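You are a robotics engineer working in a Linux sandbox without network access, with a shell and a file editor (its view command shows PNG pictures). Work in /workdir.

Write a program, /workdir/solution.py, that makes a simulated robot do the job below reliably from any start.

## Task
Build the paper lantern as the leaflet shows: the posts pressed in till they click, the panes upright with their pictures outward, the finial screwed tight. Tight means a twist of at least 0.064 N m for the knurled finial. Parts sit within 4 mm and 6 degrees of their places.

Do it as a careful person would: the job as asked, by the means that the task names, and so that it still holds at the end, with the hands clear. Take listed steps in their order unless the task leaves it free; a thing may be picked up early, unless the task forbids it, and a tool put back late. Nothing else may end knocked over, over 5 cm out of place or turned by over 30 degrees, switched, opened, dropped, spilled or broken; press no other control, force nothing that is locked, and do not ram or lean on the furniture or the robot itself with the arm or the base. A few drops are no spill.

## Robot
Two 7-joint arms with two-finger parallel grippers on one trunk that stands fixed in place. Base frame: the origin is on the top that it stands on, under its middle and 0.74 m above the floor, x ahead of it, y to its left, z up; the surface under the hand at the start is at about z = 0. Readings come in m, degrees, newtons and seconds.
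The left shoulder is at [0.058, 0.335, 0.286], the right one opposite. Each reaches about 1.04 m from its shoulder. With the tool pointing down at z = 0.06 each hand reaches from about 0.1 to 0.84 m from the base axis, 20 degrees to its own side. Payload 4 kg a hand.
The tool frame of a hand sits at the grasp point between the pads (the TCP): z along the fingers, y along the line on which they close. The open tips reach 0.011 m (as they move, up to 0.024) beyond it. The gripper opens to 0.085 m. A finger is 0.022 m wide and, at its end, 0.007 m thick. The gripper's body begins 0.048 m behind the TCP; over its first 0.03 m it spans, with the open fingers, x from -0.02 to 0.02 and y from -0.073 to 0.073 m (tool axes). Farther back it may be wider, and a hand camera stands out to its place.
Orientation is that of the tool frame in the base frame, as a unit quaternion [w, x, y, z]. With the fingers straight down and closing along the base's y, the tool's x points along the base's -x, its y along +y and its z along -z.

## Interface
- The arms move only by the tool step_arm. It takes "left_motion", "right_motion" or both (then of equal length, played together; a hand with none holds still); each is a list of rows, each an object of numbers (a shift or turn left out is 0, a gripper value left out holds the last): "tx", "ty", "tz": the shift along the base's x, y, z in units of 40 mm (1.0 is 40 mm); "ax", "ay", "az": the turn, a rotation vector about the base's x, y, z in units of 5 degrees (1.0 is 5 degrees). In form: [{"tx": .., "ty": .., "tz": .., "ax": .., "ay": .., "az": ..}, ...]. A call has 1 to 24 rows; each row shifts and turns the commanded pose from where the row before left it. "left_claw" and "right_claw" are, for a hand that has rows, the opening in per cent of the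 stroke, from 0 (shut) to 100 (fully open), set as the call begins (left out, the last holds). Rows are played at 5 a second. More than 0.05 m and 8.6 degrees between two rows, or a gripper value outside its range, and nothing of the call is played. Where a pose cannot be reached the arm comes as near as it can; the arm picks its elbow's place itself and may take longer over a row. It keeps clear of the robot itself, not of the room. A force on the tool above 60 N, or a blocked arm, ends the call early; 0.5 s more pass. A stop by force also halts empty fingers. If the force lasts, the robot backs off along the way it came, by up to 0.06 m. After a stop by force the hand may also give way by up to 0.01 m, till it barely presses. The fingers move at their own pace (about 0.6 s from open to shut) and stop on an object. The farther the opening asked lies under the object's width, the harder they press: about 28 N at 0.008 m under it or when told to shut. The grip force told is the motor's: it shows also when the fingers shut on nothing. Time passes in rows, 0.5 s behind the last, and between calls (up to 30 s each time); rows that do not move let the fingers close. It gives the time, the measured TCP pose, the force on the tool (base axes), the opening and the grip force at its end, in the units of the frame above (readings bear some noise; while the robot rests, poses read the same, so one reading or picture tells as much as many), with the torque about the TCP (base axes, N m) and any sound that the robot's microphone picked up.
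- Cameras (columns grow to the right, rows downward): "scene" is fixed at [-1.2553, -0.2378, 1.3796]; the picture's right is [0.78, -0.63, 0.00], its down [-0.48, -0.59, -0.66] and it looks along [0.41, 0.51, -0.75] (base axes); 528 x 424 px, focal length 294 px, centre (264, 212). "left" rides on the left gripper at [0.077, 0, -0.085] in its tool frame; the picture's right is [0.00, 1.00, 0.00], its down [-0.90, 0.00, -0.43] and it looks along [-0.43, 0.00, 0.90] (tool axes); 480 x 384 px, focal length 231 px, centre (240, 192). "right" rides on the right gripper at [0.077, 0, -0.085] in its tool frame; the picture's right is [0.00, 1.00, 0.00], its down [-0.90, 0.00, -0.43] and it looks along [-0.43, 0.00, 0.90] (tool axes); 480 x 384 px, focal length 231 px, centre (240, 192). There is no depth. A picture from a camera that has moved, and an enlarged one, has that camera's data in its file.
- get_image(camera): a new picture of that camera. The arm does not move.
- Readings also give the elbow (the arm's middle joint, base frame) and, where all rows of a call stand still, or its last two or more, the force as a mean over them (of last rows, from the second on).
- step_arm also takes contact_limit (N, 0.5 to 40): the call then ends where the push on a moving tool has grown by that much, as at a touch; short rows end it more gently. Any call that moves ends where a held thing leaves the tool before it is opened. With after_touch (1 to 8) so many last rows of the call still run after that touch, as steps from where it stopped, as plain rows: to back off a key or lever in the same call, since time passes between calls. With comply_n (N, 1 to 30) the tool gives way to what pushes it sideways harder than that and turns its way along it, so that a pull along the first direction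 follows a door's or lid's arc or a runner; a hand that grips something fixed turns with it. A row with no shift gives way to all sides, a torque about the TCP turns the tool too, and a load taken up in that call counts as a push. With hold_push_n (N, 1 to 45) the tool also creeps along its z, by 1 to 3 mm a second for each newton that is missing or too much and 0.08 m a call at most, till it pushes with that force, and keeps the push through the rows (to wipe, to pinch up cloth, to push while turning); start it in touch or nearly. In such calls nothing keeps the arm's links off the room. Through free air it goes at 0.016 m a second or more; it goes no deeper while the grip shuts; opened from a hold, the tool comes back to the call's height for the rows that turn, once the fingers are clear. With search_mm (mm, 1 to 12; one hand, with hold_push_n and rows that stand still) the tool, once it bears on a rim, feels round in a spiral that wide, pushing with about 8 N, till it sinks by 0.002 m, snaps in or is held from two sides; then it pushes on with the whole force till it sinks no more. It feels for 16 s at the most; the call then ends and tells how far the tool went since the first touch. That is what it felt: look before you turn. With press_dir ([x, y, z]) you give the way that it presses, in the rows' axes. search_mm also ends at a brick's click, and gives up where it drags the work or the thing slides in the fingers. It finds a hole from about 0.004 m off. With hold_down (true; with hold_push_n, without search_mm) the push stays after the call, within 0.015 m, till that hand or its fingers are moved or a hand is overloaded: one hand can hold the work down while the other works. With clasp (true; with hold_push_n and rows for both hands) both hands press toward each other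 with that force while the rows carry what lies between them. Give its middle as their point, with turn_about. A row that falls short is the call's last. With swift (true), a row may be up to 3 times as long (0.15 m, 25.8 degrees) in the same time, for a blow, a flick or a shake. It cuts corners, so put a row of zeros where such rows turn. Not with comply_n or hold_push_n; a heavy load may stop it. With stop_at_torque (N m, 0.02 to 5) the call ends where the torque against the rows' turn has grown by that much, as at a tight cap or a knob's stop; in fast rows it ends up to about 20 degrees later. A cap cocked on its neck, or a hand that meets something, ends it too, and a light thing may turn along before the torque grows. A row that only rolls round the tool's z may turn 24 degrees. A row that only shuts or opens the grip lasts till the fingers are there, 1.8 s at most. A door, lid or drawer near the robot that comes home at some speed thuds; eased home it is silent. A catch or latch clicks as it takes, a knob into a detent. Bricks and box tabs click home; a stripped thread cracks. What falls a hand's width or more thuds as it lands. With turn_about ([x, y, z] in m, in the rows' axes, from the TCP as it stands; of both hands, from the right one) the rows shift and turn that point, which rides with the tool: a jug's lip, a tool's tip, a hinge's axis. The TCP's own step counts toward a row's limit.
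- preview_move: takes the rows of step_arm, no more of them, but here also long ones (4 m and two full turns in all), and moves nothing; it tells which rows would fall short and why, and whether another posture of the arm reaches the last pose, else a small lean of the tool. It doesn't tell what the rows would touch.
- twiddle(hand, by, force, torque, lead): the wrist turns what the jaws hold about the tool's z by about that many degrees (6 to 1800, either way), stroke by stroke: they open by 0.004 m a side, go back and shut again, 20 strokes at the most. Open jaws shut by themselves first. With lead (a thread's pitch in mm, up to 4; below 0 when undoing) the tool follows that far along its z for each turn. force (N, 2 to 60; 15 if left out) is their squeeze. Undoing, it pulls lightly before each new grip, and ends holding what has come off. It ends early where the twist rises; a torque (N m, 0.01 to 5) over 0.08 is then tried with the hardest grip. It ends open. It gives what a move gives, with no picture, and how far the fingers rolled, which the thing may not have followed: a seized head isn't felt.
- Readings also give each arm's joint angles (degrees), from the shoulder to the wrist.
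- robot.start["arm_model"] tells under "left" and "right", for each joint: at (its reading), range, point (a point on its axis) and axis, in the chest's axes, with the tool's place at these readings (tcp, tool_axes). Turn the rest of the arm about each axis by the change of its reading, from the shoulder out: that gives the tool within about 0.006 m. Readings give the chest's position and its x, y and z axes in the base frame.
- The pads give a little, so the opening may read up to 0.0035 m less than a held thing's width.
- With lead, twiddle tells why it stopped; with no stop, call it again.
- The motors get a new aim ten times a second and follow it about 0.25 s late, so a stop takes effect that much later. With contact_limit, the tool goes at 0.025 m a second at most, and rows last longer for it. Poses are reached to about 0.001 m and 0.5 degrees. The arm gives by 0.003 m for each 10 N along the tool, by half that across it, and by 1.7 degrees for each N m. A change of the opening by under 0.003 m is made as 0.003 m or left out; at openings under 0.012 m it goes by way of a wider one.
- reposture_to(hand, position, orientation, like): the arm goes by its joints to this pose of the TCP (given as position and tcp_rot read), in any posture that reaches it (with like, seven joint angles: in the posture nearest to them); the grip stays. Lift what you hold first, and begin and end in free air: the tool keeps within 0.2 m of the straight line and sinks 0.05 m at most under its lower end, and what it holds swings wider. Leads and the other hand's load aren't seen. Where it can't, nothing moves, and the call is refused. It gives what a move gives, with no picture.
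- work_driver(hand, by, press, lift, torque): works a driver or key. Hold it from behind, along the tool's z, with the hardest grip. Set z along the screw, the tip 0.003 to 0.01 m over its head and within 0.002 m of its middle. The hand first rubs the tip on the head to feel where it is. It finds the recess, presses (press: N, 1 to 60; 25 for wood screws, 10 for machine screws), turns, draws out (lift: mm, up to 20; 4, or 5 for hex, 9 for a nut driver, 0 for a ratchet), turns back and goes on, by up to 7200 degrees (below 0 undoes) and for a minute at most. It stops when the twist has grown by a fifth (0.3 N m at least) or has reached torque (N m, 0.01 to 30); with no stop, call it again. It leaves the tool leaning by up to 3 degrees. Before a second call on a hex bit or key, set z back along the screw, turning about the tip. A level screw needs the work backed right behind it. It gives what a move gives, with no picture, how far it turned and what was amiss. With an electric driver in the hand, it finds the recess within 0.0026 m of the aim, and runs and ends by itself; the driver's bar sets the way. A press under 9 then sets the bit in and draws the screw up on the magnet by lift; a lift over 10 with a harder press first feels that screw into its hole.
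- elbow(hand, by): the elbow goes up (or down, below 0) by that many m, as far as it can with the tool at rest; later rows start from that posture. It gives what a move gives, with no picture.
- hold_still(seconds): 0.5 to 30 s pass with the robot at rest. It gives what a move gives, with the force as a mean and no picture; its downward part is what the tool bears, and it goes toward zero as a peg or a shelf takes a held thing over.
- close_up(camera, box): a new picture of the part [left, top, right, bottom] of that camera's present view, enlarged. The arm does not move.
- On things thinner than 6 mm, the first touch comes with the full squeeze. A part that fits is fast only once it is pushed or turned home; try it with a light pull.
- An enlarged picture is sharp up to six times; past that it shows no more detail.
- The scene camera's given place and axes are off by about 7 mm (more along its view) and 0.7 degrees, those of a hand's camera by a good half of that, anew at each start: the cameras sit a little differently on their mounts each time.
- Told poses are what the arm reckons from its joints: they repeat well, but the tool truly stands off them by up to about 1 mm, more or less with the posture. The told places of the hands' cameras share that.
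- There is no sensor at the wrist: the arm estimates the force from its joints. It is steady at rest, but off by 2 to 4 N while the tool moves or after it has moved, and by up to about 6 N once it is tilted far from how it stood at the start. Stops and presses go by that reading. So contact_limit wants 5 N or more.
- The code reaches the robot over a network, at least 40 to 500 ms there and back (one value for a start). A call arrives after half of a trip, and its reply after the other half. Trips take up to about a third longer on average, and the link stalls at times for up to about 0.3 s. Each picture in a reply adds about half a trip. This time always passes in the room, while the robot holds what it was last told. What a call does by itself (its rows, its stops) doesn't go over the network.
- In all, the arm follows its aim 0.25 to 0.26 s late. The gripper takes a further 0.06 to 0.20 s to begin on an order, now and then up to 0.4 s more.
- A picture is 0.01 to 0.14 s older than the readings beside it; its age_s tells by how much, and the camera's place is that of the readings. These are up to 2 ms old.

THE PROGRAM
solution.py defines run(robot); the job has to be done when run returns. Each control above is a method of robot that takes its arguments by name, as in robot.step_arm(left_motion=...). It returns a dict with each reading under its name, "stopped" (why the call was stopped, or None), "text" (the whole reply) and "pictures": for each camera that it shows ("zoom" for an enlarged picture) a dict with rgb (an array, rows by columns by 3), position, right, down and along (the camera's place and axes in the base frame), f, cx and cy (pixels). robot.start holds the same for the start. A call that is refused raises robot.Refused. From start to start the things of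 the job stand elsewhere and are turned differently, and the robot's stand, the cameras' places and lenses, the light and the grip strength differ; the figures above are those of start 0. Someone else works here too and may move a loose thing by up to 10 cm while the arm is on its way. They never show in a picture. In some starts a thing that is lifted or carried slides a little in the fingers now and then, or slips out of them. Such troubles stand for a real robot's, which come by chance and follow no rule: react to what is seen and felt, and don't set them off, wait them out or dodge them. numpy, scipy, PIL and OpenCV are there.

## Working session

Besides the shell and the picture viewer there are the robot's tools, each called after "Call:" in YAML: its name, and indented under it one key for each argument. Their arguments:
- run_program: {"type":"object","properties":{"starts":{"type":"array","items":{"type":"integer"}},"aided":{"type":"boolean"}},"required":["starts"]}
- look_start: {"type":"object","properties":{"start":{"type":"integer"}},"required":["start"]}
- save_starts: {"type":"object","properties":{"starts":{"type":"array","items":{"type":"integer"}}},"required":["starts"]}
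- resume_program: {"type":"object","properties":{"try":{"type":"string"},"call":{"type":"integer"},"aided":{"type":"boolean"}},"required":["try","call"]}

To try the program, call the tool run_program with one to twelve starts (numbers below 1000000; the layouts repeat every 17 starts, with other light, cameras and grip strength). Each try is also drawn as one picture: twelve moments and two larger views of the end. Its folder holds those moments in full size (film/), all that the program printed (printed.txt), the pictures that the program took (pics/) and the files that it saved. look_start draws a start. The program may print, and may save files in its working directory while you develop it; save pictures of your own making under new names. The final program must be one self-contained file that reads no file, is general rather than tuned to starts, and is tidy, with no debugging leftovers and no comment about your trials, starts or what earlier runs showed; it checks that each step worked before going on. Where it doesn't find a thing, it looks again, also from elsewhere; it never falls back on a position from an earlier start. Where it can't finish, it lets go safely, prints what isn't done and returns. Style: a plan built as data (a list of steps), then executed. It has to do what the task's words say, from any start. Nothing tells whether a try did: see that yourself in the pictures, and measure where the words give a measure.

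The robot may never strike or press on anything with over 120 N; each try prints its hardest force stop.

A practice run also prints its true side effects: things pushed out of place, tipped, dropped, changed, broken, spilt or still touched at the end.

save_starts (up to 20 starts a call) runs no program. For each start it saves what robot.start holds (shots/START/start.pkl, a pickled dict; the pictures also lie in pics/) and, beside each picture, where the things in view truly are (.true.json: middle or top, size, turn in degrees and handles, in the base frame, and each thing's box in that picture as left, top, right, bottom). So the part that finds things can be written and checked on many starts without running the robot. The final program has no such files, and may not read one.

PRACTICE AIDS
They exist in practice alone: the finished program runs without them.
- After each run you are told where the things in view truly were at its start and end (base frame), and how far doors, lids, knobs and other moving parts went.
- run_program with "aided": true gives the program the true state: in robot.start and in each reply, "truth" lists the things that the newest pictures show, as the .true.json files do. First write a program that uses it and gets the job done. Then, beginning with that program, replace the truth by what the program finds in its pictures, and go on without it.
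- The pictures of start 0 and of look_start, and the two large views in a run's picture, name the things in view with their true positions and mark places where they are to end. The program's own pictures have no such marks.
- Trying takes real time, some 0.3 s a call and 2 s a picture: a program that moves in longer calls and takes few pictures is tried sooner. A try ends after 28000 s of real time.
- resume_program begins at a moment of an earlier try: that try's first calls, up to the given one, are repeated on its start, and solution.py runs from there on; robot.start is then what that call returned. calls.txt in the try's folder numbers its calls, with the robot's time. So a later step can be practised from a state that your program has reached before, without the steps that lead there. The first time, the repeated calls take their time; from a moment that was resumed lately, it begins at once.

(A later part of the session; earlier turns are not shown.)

```bash
cd /workdir && cat src/40_scene.py
```

```text
# ---------------------------------------------------------------- the workplace

WORK_CENTRE, WORK_RADIUS = np.array([0.3, 0.0, 0.0]), 0.58
PANE_PAINTS = {"house": "yellow", "moon": "blue", "tree": "green", "star": "red"}
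GOOD_FIT, CLEAR_FIT = 0.5, 0.7
VIEW_SPREAD = (0.4, 0.4, 0.4, 0.04, 0.04, 0.04)


class Terrain:
    """The bare table, and heights to keep above: over clutter on it and over all beyond it."""

    CELL, CLUTTER, BEYOND = 0.01, 0.065, 0.3
    middle, radius = WORK_CENTRE, math.inf

    def __init__(self):
        ticks = np.arange(-0.95, 0.95, self.CELL)
        self.grid = np.dstack(np.meshgrid(ticks, ticks, [0.0])) + WORK_CENTRE
        self.bare = np.zeros(self.grid.shape[:2], bool)
        self.clutter, self.beyond = self.bare.copy(), self.bare.copy()
        self.height = np.zeros(self.bare.shape)

    def spread(self, cells):
        """Each cell's distance from the nearest of some cells."""
        return cv2.distanceTransform(np.uint8(~cells), cv2.DIST_L2, 3).clip(0, 1e3) * self.CELL

    def chart(self, views, things):
        table, seen = np.max([evidence([view], [view.depth_map(things)], "table", self.grid) for view in views], axis=0)
        self.bare = table > 0.5
        _, labels, stats, _ = cv2.connectedComponentsWithStats(np.uint8(self.spread(~self.bare) > 0.02))
        large = np.isin(labels, 1 + np.flatnonzero(stats[1:, cv2.CC_STAT_AREA] > 100))
        outline = cv2.convexHull(cv2.findNonZero(np.uint8(self.spread(large) <= 0.03)))
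        self.beyond = cv2.fillConvexPoly(np.zeros(large.shape, np.uint8), outline, 1) == 0
        self.clutter = (seen > 0) & ~self.bare & ~self.beyond
        self.discount(things)

    def discount(self, things):
        """Takes known things out of the clutter, and with them whatever is too small to count."""
        for thing in things:
            self.clutter &= thing.distance(self.grid + 0.012 * UP) > 0.03
        self.clutter &= self.spread(self.spread(~self.clutter) > 0.03) < 0.05
        self.height = np.maximum(self.CLUTTER * np.clip(1.5 - self.spread(self.clutter) / 0.02, 0, 1),
                                 np.minimum(6 * self.spread(~self.beyond), self.BEYOND))

    def match(self, thing):
        """The pose in which a large thing covers most of the clutter; None where it covers little."""
        count = math.ceil(thing.radius / self.CELL) + 3
        patch = np.dstack(np.meshgrid(*[np.arange(-count, count + 1) * self.CELL] * 2, [1 * MM]))
        best = 0.6, None
        for yaw in range(0, int(thing.period), 3):
            outside = thing.solids[0].distance(apply(turn(z=-yaw), patch))
            inner, ring = np.float32(outside < 0), np.float32((outside > 0) & (outside < 0.03))
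            score = cv2.filter2D(np.float32(self.clutter), -1, inner / inner.sum() - 0.3 * ring / ring.sum())
            peak = np.unravel_index(score.argmax(), score.shape)
            if score[peak] > best[0]:
                best = score[peak], shift(*self.grid[peak]) @ turn(z=yaw)
        return best[1]

    def distance(self, points):
        cells = np.rint((points[:, :2] - self.grid[0, 0, :2]) / self.CELL).astype(int).clip(0, len(self.grid) - 1)
        return points[:, 2] - self.height[cells[:, 1], cells[:, 0]]

    def spare(self):
        """How far each cell is from anything but bare table."""
        return self.spread(~self.bare | (self.height > 0))


class Workplace:
    """What is known of the things on the table, and the ways to look at and get about them."""

    def __init__(self, robot):
        self.rig = Rig(robot)
        self.base, self.leaflet = make_base(), make_leaflet()
        self.post_rack, self.pane_rack = make_post_rack(), make_pane_rack()
        self.posts = [make_post() for _ in SOCKETS]
        self.panes = {picture: make_pane(picture, paint) for picture, paint in PANE_PAINTS.items()}
        self.tea_light, self.roof, self.finial = make_tea_light(), make_roof(), make_finial()
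        self.parts = [*self.posts, self.tea_light, *self.panes.values(), self.roof, self.finial]
        self.terrain = Terrain()

    def known(self, *but):
        """The things whose places are known, but for some and what they carry."""
        things = [self.base, self.leaflet, self.post_rack, self.pane_rack, *self.parts]
        return [t for t in things if t.pose is not None and t not in but and t.carrier not in but]

    def load(self, carrier):
        return [part for part in self.parts if part.pose is not None and part.carrier is carrier]

    # ------------------------------------------------------------ getting about

    def obstacles(self, hand):
        return self.known(hand) + self.rig.stand + self.rig.other(hand).body()

    def passable(self, hand, start, goals, opening):
        """Whether hand and load keep well off all things on the way through the goals."""
        things = self.known(hand) + [self.terrain]
        robot = self.rig.stand + self.rig.other(hand).body()
        poses = hand.route([start] + goals)[len(hand.route([start])) - 1:]
        ends = start, goals[-1]
        least_swing = min(0.14, *(hand.swing(pose) - MM for pose in ends))
        least_room = max(-4 * MM, min(0, *(clearance(p, opening, robot)[0] - MM for p in ends)))
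        for a, b in zip(poses, poses[1:]):
            offset, spin = difference(a, b)
            count = math.ceil(max(np.linalg.norm(offset) / 0.03, np.linalg.norm(spin) / 15, 1))
            for share in np.linspace(0, 1, count + 1):
                pose = moved(a, share * offset, share * spin)
                if hand.swing(pose) < least_swing:
                    return False
                if clearance(pose, opening, things)[0] < 0.02:
                    return False
                if clearance(pose, opening, robot)[0] < least_room:
                    return False
                if hand.held:
                    dots = apply(pose @ hand.held.pose, hand.held.solids[0].dots(0.012))
                    if room(dots, things).min() < 0.02 or room(dots, robot).min() < 0.005:
                        return False
        return True

    def way_to(self, hand, goal, opening, onward=()):
        """Poses that lead up, across and down to a goal, as low and straight as is safe."""
        start = hand.aim
        middle = (start[:3, 3] + goal[:3, 3]) / 2
        outward = unit((middle - hand.shoulder) * [1, 1, 0] + [0.03, 0, 0])
        halfway = hand.route([goal])
        halfway = halfway[(len(halfway) - 1) // 2]
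        for bulge in (0.0, 0.1, 0.2):
            via = [moved(halfway, middle - halfway[:3, 3] + bulge * outward)] if bulge else []
            refusals = 0
            for z in min(start[2, 3], goal[2, 3]) + np.array([0.0, 0.04, 0.08, 0.13, 0.19, 0.26, 0.34]):
                first, *across = [at_height(pose, max(z, pose[2, 3])) for pose in [start, *via, goal]]
                way = [first] * int(z > start[2, 3] + MM) + across + [goal] * int(z > goal[2, 3] + MM)
                if refusals < 2 and self.passable(hand, first, across, max(hand.opening, opening)):
                    if hand.can_follow(way + list(onward)):
                        return way
                    refusals += 1
        return []

    def travel(self, hand, goal, opening=None, onward=()):
        """Moves to a goal, if there is a safe way to it and the arm could go onward from there."""
        way = self.way_to(hand, goal, opening or 0.0, onward)
        if not way and hand.twisted:
            self.park(hand)
            way = self.way_to(hand, goal, opening or 0.0, onward)
        if way:
            hand.move(*way, opening=opening)
        return bool(way)

    def must_travel(self, hand, goal):
        if not self.travel(hand, goal):
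            self.park(self.rig.other(hand))
            self.park(hand)
            if not self.travel(hand, goal):
                raise Trouble(f"there is no free way for the {hand.name} hand")

    def perch(self, hand, forward, sideways, lean=2.0):
        """A pose high over the table, with the camera looking toward the other arm."""
        return shift(forward, hand.side * sideways, 0.42) @ pointing_down(-90 * hand.side, lean)

    def park(self, hand):
        """Takes a hand out of the way, and its arm into an easy posture."""
        lantern = 0.0 if self.base.pose is None else hand.side * self.base.pose[1, 3]
        goal = self.perch(hand, 0.37, max(0.57, lantern + 0.47))
        if gap(hand.pose, goal)[0] > 0.02:
            way = self.way_to(hand, goal, 0.0)
            if way:
                hand.move(*way)
            else:
                hand.move(at_height(hand.aim, max(hand.aim[2, 3], 0.36)))
                hand.untwist(goal)
        if hand.twisted:
            hand.untwist(goal)

    # ------------------------------------------------------------ looking

    def vantages(self, hand, points, distances, leans, ignored=()):
        """Poses from which a free hand sees the points, as (worth, heading, pose)."""
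        target = (points.min(0) + points.max(0)) / 2
        obstacles = self.obstacles(hand)
        found = []
        for heading, distance, lean in itertools.product(range(0, 360, 20), distances, leans):
            pose = hand.viewpoint(target, distance, heading, lean)
            strain = hand.strain(pose)
            if strain < 0.85 and clearance(pose, STROKE, obstacles + [self.terrain])[0] > 0.025:
                eye = apply(pose, hand.camera[:3, 3])
                entries = [thing.entry(eye, points - eye) for thing in obstacles if thing not in ignored]
                seen = np.mean(np.min(entries, axis=0) > 0.98)
                found.append((seen - 0.3 * strain - 0.6 * distance / distances[0], heading, pose))
        return found

    def tour(self, hand, things, distances, leans, earlier=(), along=np.zeros(3)):
        """Views of some things, one for each distance, from new headings or along a line."""
        points = np.vstack([thing.extent for thing in things])
        self.park(self.rig.other(hand))
        views, headings = [], [azimuth(view.camera[:3, 2]) for view in earlier]
        for distance in distances:
            def worth(vantage):
                apart = min([abs(wrap(vantage[1] - h)) for h in headings] + [100])
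                facing = abs((vantage[2] @ hand.camera)[:3, 2] @ along)
                return vantage[0] + apart / 100 + 2 * facing - gap(hand.pose, vantage[2])[1] / 700

            vantages = self.vantages(hand, points, distance * np.array([1, 1.35, 1.8]), leans, things)
            for _, heading, pose in sorted(vantages, key=worth, reverse=True)[:4]:
                if self.travel(hand, pose, STROKE):
                    views.append(hand.look(points, 1.2 + 0.03 / np.ptp(points, axis=0).max()))
                    headings.append(heading)
                    break
        return views

    def nearest_hand(self, point):
        """The free hand that works most easily over a point."""
        def unease(hand):
            return abs(np.linalg.norm((point - hand.shoulder)[:2]) - 0.36)
        return min((hand for hand in self.rig.hands if not hand.held), key=unease)

    def survey(self, forward=0.3):
        """Wide views of the whole work area from the free hands."""
        views = []
        for hand in sorted(self.rig.hands, key=lambda hand: -hand.side * hand.pose[1, 3]):
            self.park(hand)
        for hand in (hand for hand in self.rig.hands if not hand.held):
            for sideways, lean in ((0.52, 2.0), (0.12, 12.0)):
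                if self.travel(hand, self.perch(hand, forward, sideways, lean), STROKE):
                    views.append(hand.look())
            self.park(hand)
        return views

    def spot(self, thing, views, centre, radius, rests, ruled_out=()):
        """Puts a thing where its colours are best seen; tells whether they are seen at all."""
        others = self.known(thing) + list(ruled_out)
        pose, score = max((search(views, thing, rest, centre, radius, others) for rest in rests),
                          key=lambda found: found[1])
        if score > 0.08:
            thing.pose, thing.carrier, thing.askew = pose, None, False
        return score > 0.08

    def looseness(self, thing):
        """How far a thing at rest may be from where it is thought to be."""
        if thing.carrier is self.pane_rack:
            return 1.2, 1.5, 0.3, 0.3, 1.2, 1
        if thing.carrier is self.post_rack:
            return 1.5, 1.5, 0.3, 0.5, 0.5, 2.5
        if isinstance(thing.carrier, Hand):
            return 4, 1, 4, 2, 4, 2
        if thing.askew:
            return 2.5, 2.5, 2.5, 3, 3, 3
        yaw = 0 if thing.period == 1 and thing.upright else min(12.0, 0.25 / thing.radius)
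        return 4.5, 4.5, 0.3, 0, 0, yaw

    def refine(self, thing, views, spread, reach):
        """Fits a thing to the views; gives the share of its outline that is really there."""
        unknowns = [Unknown(thing, spread, shift(*apply(thing.pose, thing.centre)))]
        unknowns += [Unknown(view, VIEW_SPREAD) for view in views[1:]]
        return fit(views, [thing], unknowns, self.known(thing) + self.load(thing), reach)[thing]

    def inspect(self, thing):
        """Looks closely from two sides where a thing seems to be; gives the views if it is there.

        A part that does not show clearly as resting on the table is looked at from a third side
        and tried in all attitudes.
        """
        centre, distance = thing.middle, 0.19 + 1.2 * thing.radius
        hand, fits = self.nearest_hand(centre), [(0.0, thing.pose, False)]
        views = self.tour(hand, [thing, *self.load(thing)], (distance,) * 2, (-12, 5))

        def attempt(pose, askew, penalty=0.0):
            thing.pose, thing.askew = pose, askew
            support = self.refine(thing, views, self.looseness(thing), 14 * MM)
            fits.append((support - penalty, thing.pose, askew))

        for rest in thing.rests if views else ():
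            if thing not in self.parts or self.spot(thing, views, centre, 0.03, [rest]):
                attempt(thing.pose, False)
        if views and thing in self.parts and max(found[0] for found in fits) < CLEAR_FIT:
            views += self.tour(hand, [thing], (distance,), (-25, -12), views)
            for pose in tumble(views, thing, centre, self.known(thing)):
                attempt(pose, True, 0.05)
        support, thing.pose, thing.askew = max(fits, key=lambda found: found[0])
        if support <= GOOD_FIT:
            return []
        self.terrain.discount([thing])
        return views

    def sightings(self, last):
        """Views to search in, with the range: first around the last known place, then all over."""
        if last is not None:
            area = fixed("area", [block(130, 130, (0, 40))], shift(*last[:2]))
            yield self.tour(self.nearest_hand(last), [area], (0.4, 0.4), (0, 12)), last, 0.2
        for forward in (0.3, 0.2, 0.42):
            yield self.survey(forward), WORK_CENTRE, WORK_RADIUS

    def locate(self, thing):
        """Finds a thing that is not where it was thought to be; gives close views of it."""
        believed = thing.pose
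        last = thing.last_seen if believed is None else thing.middle
        for views, centre, radius in self.sightings(last):
            ruled_out = []
            while len(ruled_out) < 3 and views and self.spot(thing, views, centre, radius, thing.rests, ruled_out):
                close = self.inspect(thing)
                if close:
                    return close
                ruled_out.append(fixed("mistake", thing.solids, thing.pose))
                thing.pose = believed
        raise Trouble(f"the {thing.name} is nowhere to be seen")

    def take_stock(self):
        """Finds all things roughly, in wide views."""
        views = self.survey()
        self.terrain.chart(views, [])
        self.leaflet.pose = self.terrain.match(self.leaflet)
        if self.leaflet.pose is None:
            raise Trouble("the leaflet is not to be seen")
        fit(views, [self.leaflet], [Unknown(self.leaflet, (6, 12, 0, 0, 0, 2))], (), 0.03, 4 * MM)
        for thing in (self.base, self.roof, self.pane_rack, self.post_rack, self.tea_light, self.finial):
            rests = thing.rests[:2 if thing is self.finial else 1]
            self.spot(thing, views, WORK_CENTRE, WORK_RADIUS, rests)
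            for parts, rack, slots in self.racks():
                for part, slot in zip(parts, slots) if thing is rack and rack.pose is not None else ():
                    part.pose, part.carrier = slot, rack
        self.terrain.chart(views, self.known())

    def free_spots(self, part):
        """Points on the bare table, well away from all things: a few in easy reach of each arm."""
        spare = self.terrain.spare()
        points, spare = self.terrain.grid[spare > 0.035], spare[spare > 0.035]
        for thing in self.known(part) + self.rig.stand:
            spare = np.minimum(spare, thing.distance(points + 0.012 * UP) - 0.03 * (thing is self.base))
        spots = []
        for hand in self.rig.hands:
            ahead, aside, _ = (points - hand.shoulder).T
            price = (((np.hypot(ahead, aside) - 0.4) / 0.15) ** 2 + np.arctan2(aside, ahead) ** 4
                     - np.minimum(spare, 0.09) / 0.03 + np.linalg.norm(points - self.base.middle, axis=1) / 0.4)
            price[spare < 0.035] = math.inf
            for _ in range(4):
                for spot in spots:
                    price[np.linalg.norm(points - spot, axis=1) < 0.07] = math.inf
                if price.min(initial=math.inf) < 2:
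                    spots.append(points[price.argmin()])
        return spots

    def racks(self):
        return [(self.posts, self.post_rack, POST_SLOTS), (list(self.panes.values()), self.pane_rack, PANE_SLOTS)]

    def base_in(self, view, rough):
        """The base's pose as one view alone shows it; None where it shows it badly."""
        base, others = self.base, self.known(self.base)
        base.pose, _ = search([view], base, np.eye(4), rough[:3, 3], 0.03, others)
        fit([view], [base], [Unknown(base, (5, 5, 5, 0, 0, 3))], others, 16 * MM)
        mark = base.marks[0].dots(4 * MM) * [1, 0.8, 1]
        mark[:, 0] = 0.5 * (mark[:, 0] + mark[:, 0].mean())
        poses = [base.pose @ turn(z=angle) for angle in SQUARE]
        whiteness = [coverage(view, apply(pose, mark), "white", ())[0] for pose in poses]
        base.pose = poses[int(np.argmax(whiteness))]
        support = fit([view], [base], [Unknown(base, (2, 2, 2, 0.3, 0.3, 1))], others)[base]
        found, base.pose = base.pose, rough
        return found if max(whiteness) > 0.3 and support > 0.6 else None

    def calibrate(self, name):
        """Learns how a hand's camera sits on its mount, from views of the base all round."""
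        hand, base = next(hand for hand in self.rig.hands if hand.name == name), self.base
        hand.lens.pose = np.eye(4)
        if base.pose is None:
            self.locate(base)
        views = self.tour(hand, [base], (0.24, 0.34, 0.24, 0.3), (0, 12))
        found = [(view, self.base_in(view, base.pose)) for view in views]
        found = [(view, pose) for view, pose in found if pose is not None]
        if len(found) >= 3:
            views, poses = zip(*found)
            terms = np.vstack([np.hstack([np.eye(3, 2), -view.camera[:3, :3]]) for view in views] + [0.1 * np.eye(5)[2:]])
            places = np.concatenate([pose[:3, 3] for pose in poses] + [np.zeros(3)])
            solution = np.linalg.lstsq(terms, places, rcond=None)[0]
            base.pose, hand.lens.pose = shift(*solution[:2]) @ turn(z=azimuth(poses[0][:3, 0])), shift(*solution[2:])
            unknowns = [Unknown(base, (3, 3, 0, 0, 0, 1), roam=0), Unknown(hand.lens, (2, 2, 3, 0.5, 0.5, 0.5), roam=0)]
            unknowns += [Unknown(view, VIEW_SPREAD, roam=4) for view in views]
            support = fit(views, [base], unknowns, self.known(base), 8 * MM, 1.2 * MM)[base]
            if support > 0.65 and max(gap(view.pose, unknown.start)[0] for view, unknown in zip(views, unknowns[2:])) < 2 * MM:
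                return
        hand.lens.pose = np.eye(4)
        self.locate(base)
        raise Trouble("the views of the base do not agree")

    def read_rack(self, parts, rack, slots):
        """Finds which of the parts stands in which slot of their rack, and which way round."""
        views = (rack.pose is not None and self.inspect(rack)) or self.locate(rack)
        flat = rack is self.pane_rack
        dummies = [fixed("slot", parts[0].solids, rack.pose @ slot) for slot in slots]
        if flat:
            views += self.tour(self.nearest_hand(rack.middle), dummies, (0.36,), (-25, -10), along=rack.pose[:3, 0])
        face = np.array([(0, y, z) for y in np.linspace(-0.7, 0.7, 9) for z in np.linspace(0.35, 0.9, 9)])

        def shown(thing, paint, neighbours):
            """For each view the share of a paint in a thing's middle, and a weight signed by the side seen."""
            found = []
            for view in views:
                points = apply(thing.world, face * thing.corners.max(0))
                share, visible = coverage(view, points, paint, [n for n in neighbours if n is not thing])
                frontal = unit(view.eye - thing.middle) @ thing.world[:3, 0] if flat else 1.0
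                found.append((share, visible * frontal ** 3))
            return np.transpose(found)

        free = list(dummies)
        for part in parts:
            if part.carrier is self.base or isinstance(part.carrier, Hand):
                continue
            shares = [shown(dummy, part.paint, dummies) for dummy in free]
            shares = [np.average(share, weights=np.abs(weight) + 1e-6) for share, weight in shares]
            if max(shares) > 0.2:
                part.pose, part.carrier = inverse(rack.pose) @ free.pop(int(np.argmax(shares))).pose, rack
            elif part.carrier is rack:
                part.forget()
        standing = self.load(rack)
        spread = (0.6, 1.5, 0.3, 0.3, 3, 0.7) if flat else (0.7, 0.7, 0.3, 0.7, 0.7, 2)
        support = fit(views, standing, [Unknown(part, spread) for part in standing], self.known(), 8 * MM)
        for pane in standing if flat else ():
            coloured, weight = shown(pane, pane.paint, standing)
            white, _ = shown(pane, "paper", standing)
            if (np.minimum(1 - coloured + white, 0.3) - 0.14) @ weight > 0:
                pane.pose = pane.pose @ turn(z=180)
        for part in standing:
            if part.last_seen is not None and support[part] < GOOD_FIT:
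                part.forget()

    def read_snow(self, pane, views):
        """Turns a pane's pose so that the white band is under its picture; tells if that is seen."""
        band = np.array([(-1.2, y, z) for y in np.linspace(-28, 28, 9) for z in (4, 7, 10)]) * MM
        pivot, found = shift(*pane.centre), []
        for flip in (turn(), turn(x=180), turn(y=180), turn(z=180)):
            symmetry = pivot @ flip @ inverse(pivot)
            pose = pane.world @ symmetry
            for view in views:
                share, visible = coverage(view, apply(pose, band), pane.paint, self.known(pane))
                if visible > 0.5 and unit(pane.middle - view.eye) @ pose[:3, 0] > 0.3:
                    found.append((share, symmetry))
        share, symmetry = min(found, key=lambda sight: sight[0], default=(1.0, None))
        if share < 0.3:
            pane.pose = pane.pose @ symmetry
        return share < 0.3
```

```bash
cd /workdir && sed -n 1,330p src/50_job.py
```

```text
# ---------------------------------------------------------------- the job

HOVER = 0.07
RELEASE = 0.014
PANE_ENTRY = 107 * MM
SEAT_TOLERANCE = (3 * MM, 4.5)
TIGHT = 0.1


class Job(Workplace):
    """Takes the parts and fits them to the lantern."""

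    def __init__(self, robot):
        super().__init__(robot)
        self.clicked = set()

    # ------------------------------------------------------------ taking a part

    def open_width(self, part):
        return part.width + 0.022

    def unease(self, hand, pose):
        """The price of a tool pose for the arm; infinite where it cannot be reached."""
        strain = max(hand.strain(pose), hand.strain(raised(pose, 0.1)))
        reach, _, roll, _ = hand.posture(pose)
        tilt = angle_between(pose[:3, 2], -UP)
        if strain > 0.92 or tilt > 92:
            return math.inf
        return strain + ((reach - 0.43) / 0.3) ** 2 + (roll / 400) ** 2 + tilt / 90 + (tilt / 60) ** 2

    def crowding(self, poses, openings, obstacles):
        """The price of tool poses for their nearness to obstacles; infinite where they touch."""
        least = math.inf
        for pose, opening in itertools.product(poses, openings):
            anywhere, body = clearance(pose, opening, obstacles)
            if anywhere < 0:
                return math.inf
            least = min(least, body)
        return max(0.0, 1.0 - least / 0.015)

    def grasp_plans(self, part, places, most_lean):
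        """Hands, grasps and places for taking a part and putting it there, the easiest first.

        The costly check for room is made only for the plans that get to the head of the queue.
        """
        source, grasps = part.world, part.grasps(most_lean)
        there = self.known(part) + self.rig.stand + [self.terrain]
        queue = []
        for (h, hand), (g, (grasp, price)) in itertools.product(enumerate(self.rig.hands), enumerate(grasps)):
            price += self.unease(hand, source @ grasp)
            if price < math.inf and abs((source @ grasp)[2, 1]) < 0.35:
                queue += [(price + self.unease(hand, place @ grasp) + gap(source, place)[1] / 900, 0, h, g, p)
                          for p, place in enumerate(places)]

        @functools.cache
        def at_source(g):
            pose = source @ grasps[g][0]
            poses = [pose, pose @ shift(z=-0.03), pose @ shift(z=-HOVER), raised(pose, 0.04), raised(pose, 0.1)]
            return self.crowding(poses, (part.width + 5 * MM, self.open_width(part)), there + [part])

        def at_place(g, p):
            poses = [raised(places[p] @ grasps[g][0], height) for height in (0, 0.03, 0.07, 0.12)]
            return self.crowding(poses, (part.width + 5 * MM, part.width + RELEASE),
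                                 there + [fixed(part.name, part.solids, places[p])])

        heapq.heapify(queue)
        while queue and queue[0][0] < math.inf:
            price, checks, h, g, p = heapq.heappop(queue)
            if checks == 2:
                yield self.rig.hands[h], grasps[g][0], places[p]
            else:
                heapq.heappush(queue, (price + (at_place(g, p) if checks else at_source(g)), checks + 1, h, g, p))

    def hover_over(self, part, places, most_lean):
        """Brings a hand over a part by the easiest plan that its arm can see through."""
        tries = collections.Counter()
        for hand, grasp, place in self.grasp_plans(part, places, most_lean):
            kind = hand, grasp[:3, :3].tobytes()
            tries[kind] += 1
            if tries[kind] > 3:
                continue
            if len(tries) > 10:
                break
            taking, putting = part.world @ grasp, place @ grasp
            self.park(self.rig.other(hand))
            onward = [taking, raised(taking, 0.08), raised(putting, 0.08), putting]
            if self.travel(hand, taking @ shift(z=-HOVER), self.open_width(part), onward):
                return hand, grasp, place
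        raise NoGrasp(f"no hand can take the {part.name} where it is")

    def refind(self, part):
        """Looks for a part again: first on the lantern or in the rack that it belongs to."""
        if part.carrier is self.base:
            self.find_lantern()
            if self.seen_in_place(part, self.close_views(part)):
                return
        for parts, rack, slots in self.racks():
            if part in parts:
                self.read_rack(parts, rack, slots)
                if part.carrier is rack:
                    return
        part.forget()
        self.locate(part)

    def recheck(self, hand, part):
        """How far the hand's camera finds a part from where it was thought to be."""
        expected = part.pose
        view = hand.look(part.extent, 1.15 + 0.015 / part.radius)
        if self.refine(part, [view], self.looseness(part), 10 * MM) < GOOD_FIT:
            part.pose = expected
            return math.inf
        return gap(expected, part.pose)[0]

    def approach(self, part, places, most_lean=90):
        """Brings the open fingers around a part; gives the hand, the grasp and the place."""
        if part.pose is None:
            self.refind(part)
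        for _ in range(5):
            hand, grasp, place = self.hover_over(part, places(), most_lean)
            miss = self.recheck(hand, part)
            if miss < 8 * MM:
                goal = part.world @ grasp
                hand.move(goal @ shift(z=-0.045), step=0.02)
                if hand.feel(goal, step=5 * MM, force=9.0):
                    miss = math.inf
                else:
                    hand.home_in(goal, [0, 0, 0.01], 0.8 * MM)
                    miss = self.recheck(hand, part)
                if miss < 5 * MM:
                    return hand, grasp, place
                hand.move(goal @ shift(z=-HOVER), step=0.02)
            if miss == math.inf:
                self.refind(part)
        raise Trouble(f"the fingers do not get around the {part.name}")

    def take(self, part, places):
        """Picks a part up; gives the place, of those that are alike, that suits the grasp."""
        hand, grasp, place = self.approach(part, places)
        hand.set_opening(0.0)
        if not hand.holds(part):
            hand.set_opening(self.open_width(part))
            hand.move(hand.aim @ shift(z=-HOVER), step=0.02)
            part.forget()
            raise Trouble(f"the fingers missed the {part.name}")
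        part.grasp, part.pose, part.carrier, hand.held = grasp, inverse(grasp), hand, part
        self.draw_out(hand)
        return place

    def draw_out(self, hand):
        """Slowly lifts the held part clear of all things; one that leans in a slot is set straight."""
        part = hand.held
        pose, dots = hand.aim @ part.pose, part.solids[0].dots(0.012)
        if pose[2, 2] > 0.99:
            pose = moved(pose, spin=np.degrees(np.cross(pose[:3, 2], UP)))
        lift = 0.03
        while lift < 0.13 and room(apply(raised(pose, lift), dots), self.known(hand)).min() < 5 * MM:
            lift += 0.01
        hand.move(*(raised(pose, height) @ part.grasp for height in (4 * MM, lift)), step=0.01)

    def standing_places(self, part):
        return [shift(*spot) @ turn(z=angle) for spot in self.free_spots(part) for angle in ROUND]

    def lying_places(self, part):
        """Poses for a part on the free table from which a slanted hand takes it most easily."""
        others = self.known(part) + self.rig.stand + [self.terrain]
        hold = part.holds[:2][-1]
        grasps = [part.tool_pose(hold, 180, 45), part.tool_pose(hold, 0, -45)]

        def price(place):
            return min(self.unease(hand, place @ grasp) + self.crowding([raised(place @ grasp, 5 * MM)], [STROKE], others)
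                       for hand in self.rig.hands for grasp in grasps)

        return sorted((place @ part.rests[1] for place in self.standing_places(part)), key=price)[:8]

    def set_down(self, hand, place):
        self.must_travel(hand, raised(place, 0.04) @ inverse(hand.held.pose))
        self.lower(hand, raised(place, -1.5 * MM), force=10.0)
        self.let_go(hand, place, None)

    def put_away(self, hand):
        """Sets the held part down on a free spot of the table."""
        part = hand.held
        places = self.standing_places(part) + self.lying_places(part)
        others = self.known(part) + self.rig.stand + [self.terrain]

        def price(place):
            tool = place @ inverse(part.pose)
            return self.unease(hand, tool) + self.crowding([raised(tool, 3 * MM)], [hand.opening], others)

        if min(map(price, places), default=math.inf) == math.inf:
            raise Trouble(f"there is no free spot for the {part.name}")
        self.set_down(hand, min(places, key=price))

    def rearrange(self, part):
        """Takes a part to a free spot: standing if it has a flat foot and a hand can do it, else lying."""
        try:
            place = self.take(part, lambda: [] if part in self.posts else self.standing_places(part))
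        except NoGrasp:
            place = self.take(part, lambda: self.lying_places(part))
        self.set_down(part.carrier, place)
        if not self.inspect(part):
            self.locate(part)

    # ------------------------------------------------------------ lining it up

    def anchor(self):
        """The frame that the next part is fitted to, and the things that show where it is."""
        if self.roof.carrier is self.base:
            return self.roof, [self.roof]
        return self.base, [self.base] + [post for post in self.posts if post.carrier is self.base]

    def find_lantern(self):
        """Finds the lantern after it has been moved."""
        before = self.base.pose
        self.locate(self.base)
        self.base.pose = min((self.base.pose @ turn(z=angle) for angle in SQUARE), key=lambda pose: gap(before, pose)[1])

    def watch(self, hand, points):
        """The other hand's view of some points, from the side of this hand's camera."""
        observer = self.rig.other(hand)
        sideways = azimuth(hand.pose[:3, 1])

        def worth(vantage):
            seen, heading, pose = vantage
            return (seen + 0.6 * abs(math.cos(math.radians(heading - sideways)))
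                    + 0.3 * (gap(observer.pose, pose)[0] < 0.02))

        vantages = self.vantages(observer, points, (0.38, 0.46), (-30, -15), [hand.held])
        for _, _, pose in sorted(vantages, key=worth, reverse=True)[:5]:
            if gap(observer.pose, pose)[0] < 0.02 or self.travel(observer, pose, STROKE):
                return [observer.look(points, 1.2)]
        return []

    def surroundings(self, part, place):
        """The points that a picture of a part over its place should hold."""
        seat = apply(self.base.world @ place, part.corners)
        level = max(seat[:, 2].min(), min(seat[:, 2].max(), part.extent[:, 2].min() - 0.015))
        rim = apply(self.base.world @ place, block(*(np.abs(part.corners[:, :2]).max(0) / MM + 22), 1).corners)
        return np.vstack([part.extent, rim * [1, 1, 0] + level * UP])

    def measure(self, hand, views):
        """Fits the held part and the lantern to the views, of which the first is the hand's own.

        The part may have slid up or down in the fingers, so the fit starts from several heights.
        """
        part, (anchor, marks) = hand.held, self.anchor()
        frames = [self.base, *views[1:], part]
        before, fits = [frame.pose for frame in frames[:-1]], []
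        for slide in np.array([0, -8, 8, -16, -24]) * MM:
            slid = inverse(hand.pose) @ raised(hand.pose @ inverse(part.grasp), slide)
            set_poses(frames, before + [slid])
            unknowns = [Unknown(self.base, (2, 2, 0.5, 0.1, 0.1, 0.7), shift(*anchor.middle))]
            unknowns += [Unknown(view, (1, 1, 1, 0.1, 0.1, 0.1), roam=2) for view in views[1:]]
            unknowns += [Unknown(part, (3, 0.5, 3, 0.4, 3, 0.5), np.eye(4), roam=1.3)]
            support = fit(views, [part, *marks], unknowns, self.known(), 12 * MM)
            fits.append((support[part] - 2 * abs(slide), support, [frame.pose for frame in frames]))
        _, support, poses = max(fits, key=lambda found: found[0])
        set_poses(frames, poses)
        return min(support[part], max(support[mark] for mark in marks))

    def line_up(self, hand, place, entry):
        """Brings the held part over its place, which it enters at a height, and measures both."""
        part = hand.held

        def above(height):
            return raised(self.base.world @ place, height) @ inverse(part.pose)

        top = max(thing.extent[:, 2].max() for thing in [self.base, *self.load(self.base)])
        high = max(top - place[2, 3], entry) + 0.035
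        for _ in range(4):
            self.must_travel(hand, above(high))
            anchor, marks = self.anchor()
            view = hand.look(np.vstack([anchor.extent, part.extent]))
            unknown = Unknown(self.base, (3, 3, 0, 0, 0, 1.5))
            if max(fit([view], marks, [unknown], self.known(), 10 * MM).values()) > GOOD_FIT:
                break
            unknown.set(np.zeros(6))
            self.find_lantern()
        for _ in range(3):
            if hand.feel(above(entry + 0.015), step=5 * MM, force=8.0):
                hand.move(raised(hand.aim, 0.012), step=5 * MM)
            hand.play([STILL])
            points = self.surroundings(part, place)
            views = [hand.look(points)] + self.watch(hand, points)
            if self.measure(hand, views) < GOOD_FIT:
                raise Trouble(f"the {part.name} and its place are not seen clearly")
            distance, angle = gap(hand.pose, above(entry + 0.015))
            if distance < 5 * MM and angle < 3:
                return

    def steer(self, hand, goal, tolerance):
        """Moves the held part's foot exactly to a pose."""
        hand.resync()
        tool = goal @ inverse(hand.held.pose)
        hand.move(tool, step=5 * MM)
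        hand.home_in(tool, hand.held.pose[:3, 3], tolerance)

    def lower(self, hand, *goals, step=3 * MM, force=6.0):
        """Leads the held part through poses until it touches something."""
        return hand.feel(*(goal @ inverse(hand.held.pose) for goal in goals), step=step, force=force)

    def height_over(self, part, seat):
        return part.world[2, 3] - seat[2, 3]

    # ------------------------------------------------------------ seating it

    def seat_post(self, hand, seat):
        part, clicks = hand.held, self.rig.clicks
        self.steer(hand, raised(seat, 14.5 * MM), 0.5 * MM)
        self.lower(hand, raised(seat, -1 * MM))
        for force, options in ((8, {}), (12, {"search_mm": 3})):
            if self.rig.clicks == clicks and self.height_over(part, seat) > 8 * MM:
                hand.press(force, **options)
        if self.rig.clicks == clicks:
            if self.height_over(part, seat) > 7 * MM:
                raise Trouble("the post does not find its socket")
            hand.press(20, rows=8)
        if self.rig.clicks > clicks:
            self.clicked.add(part)

    def push_home(self, post):
        """Presses on a post's top with the shut fingers, for more force than a grip can pass on."""
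        top = apply(post.world, [0, 0, post.corners[:, 2].max()])
        hand, clicks = min(self.rig.hands, key=lambda hand: np.linalg.norm(hand.pose[:3, 3] - top)), self.rig.clicks
        goal = shift(*top) @ pointing_down(azimuth(hand.pose[:3, 1]) - 90) @ shift(z=-tip_reach(0.0))
        self.must_travel(hand, raised(goal, 0.04))
        hand.move(raised(goal, 0.015), step=0.02, opening=0.0)
        hand.feel(raised(goal, -2 * MM))
        for force in (30, 38, 45):
            if self.rig.clicks == clicks:
```

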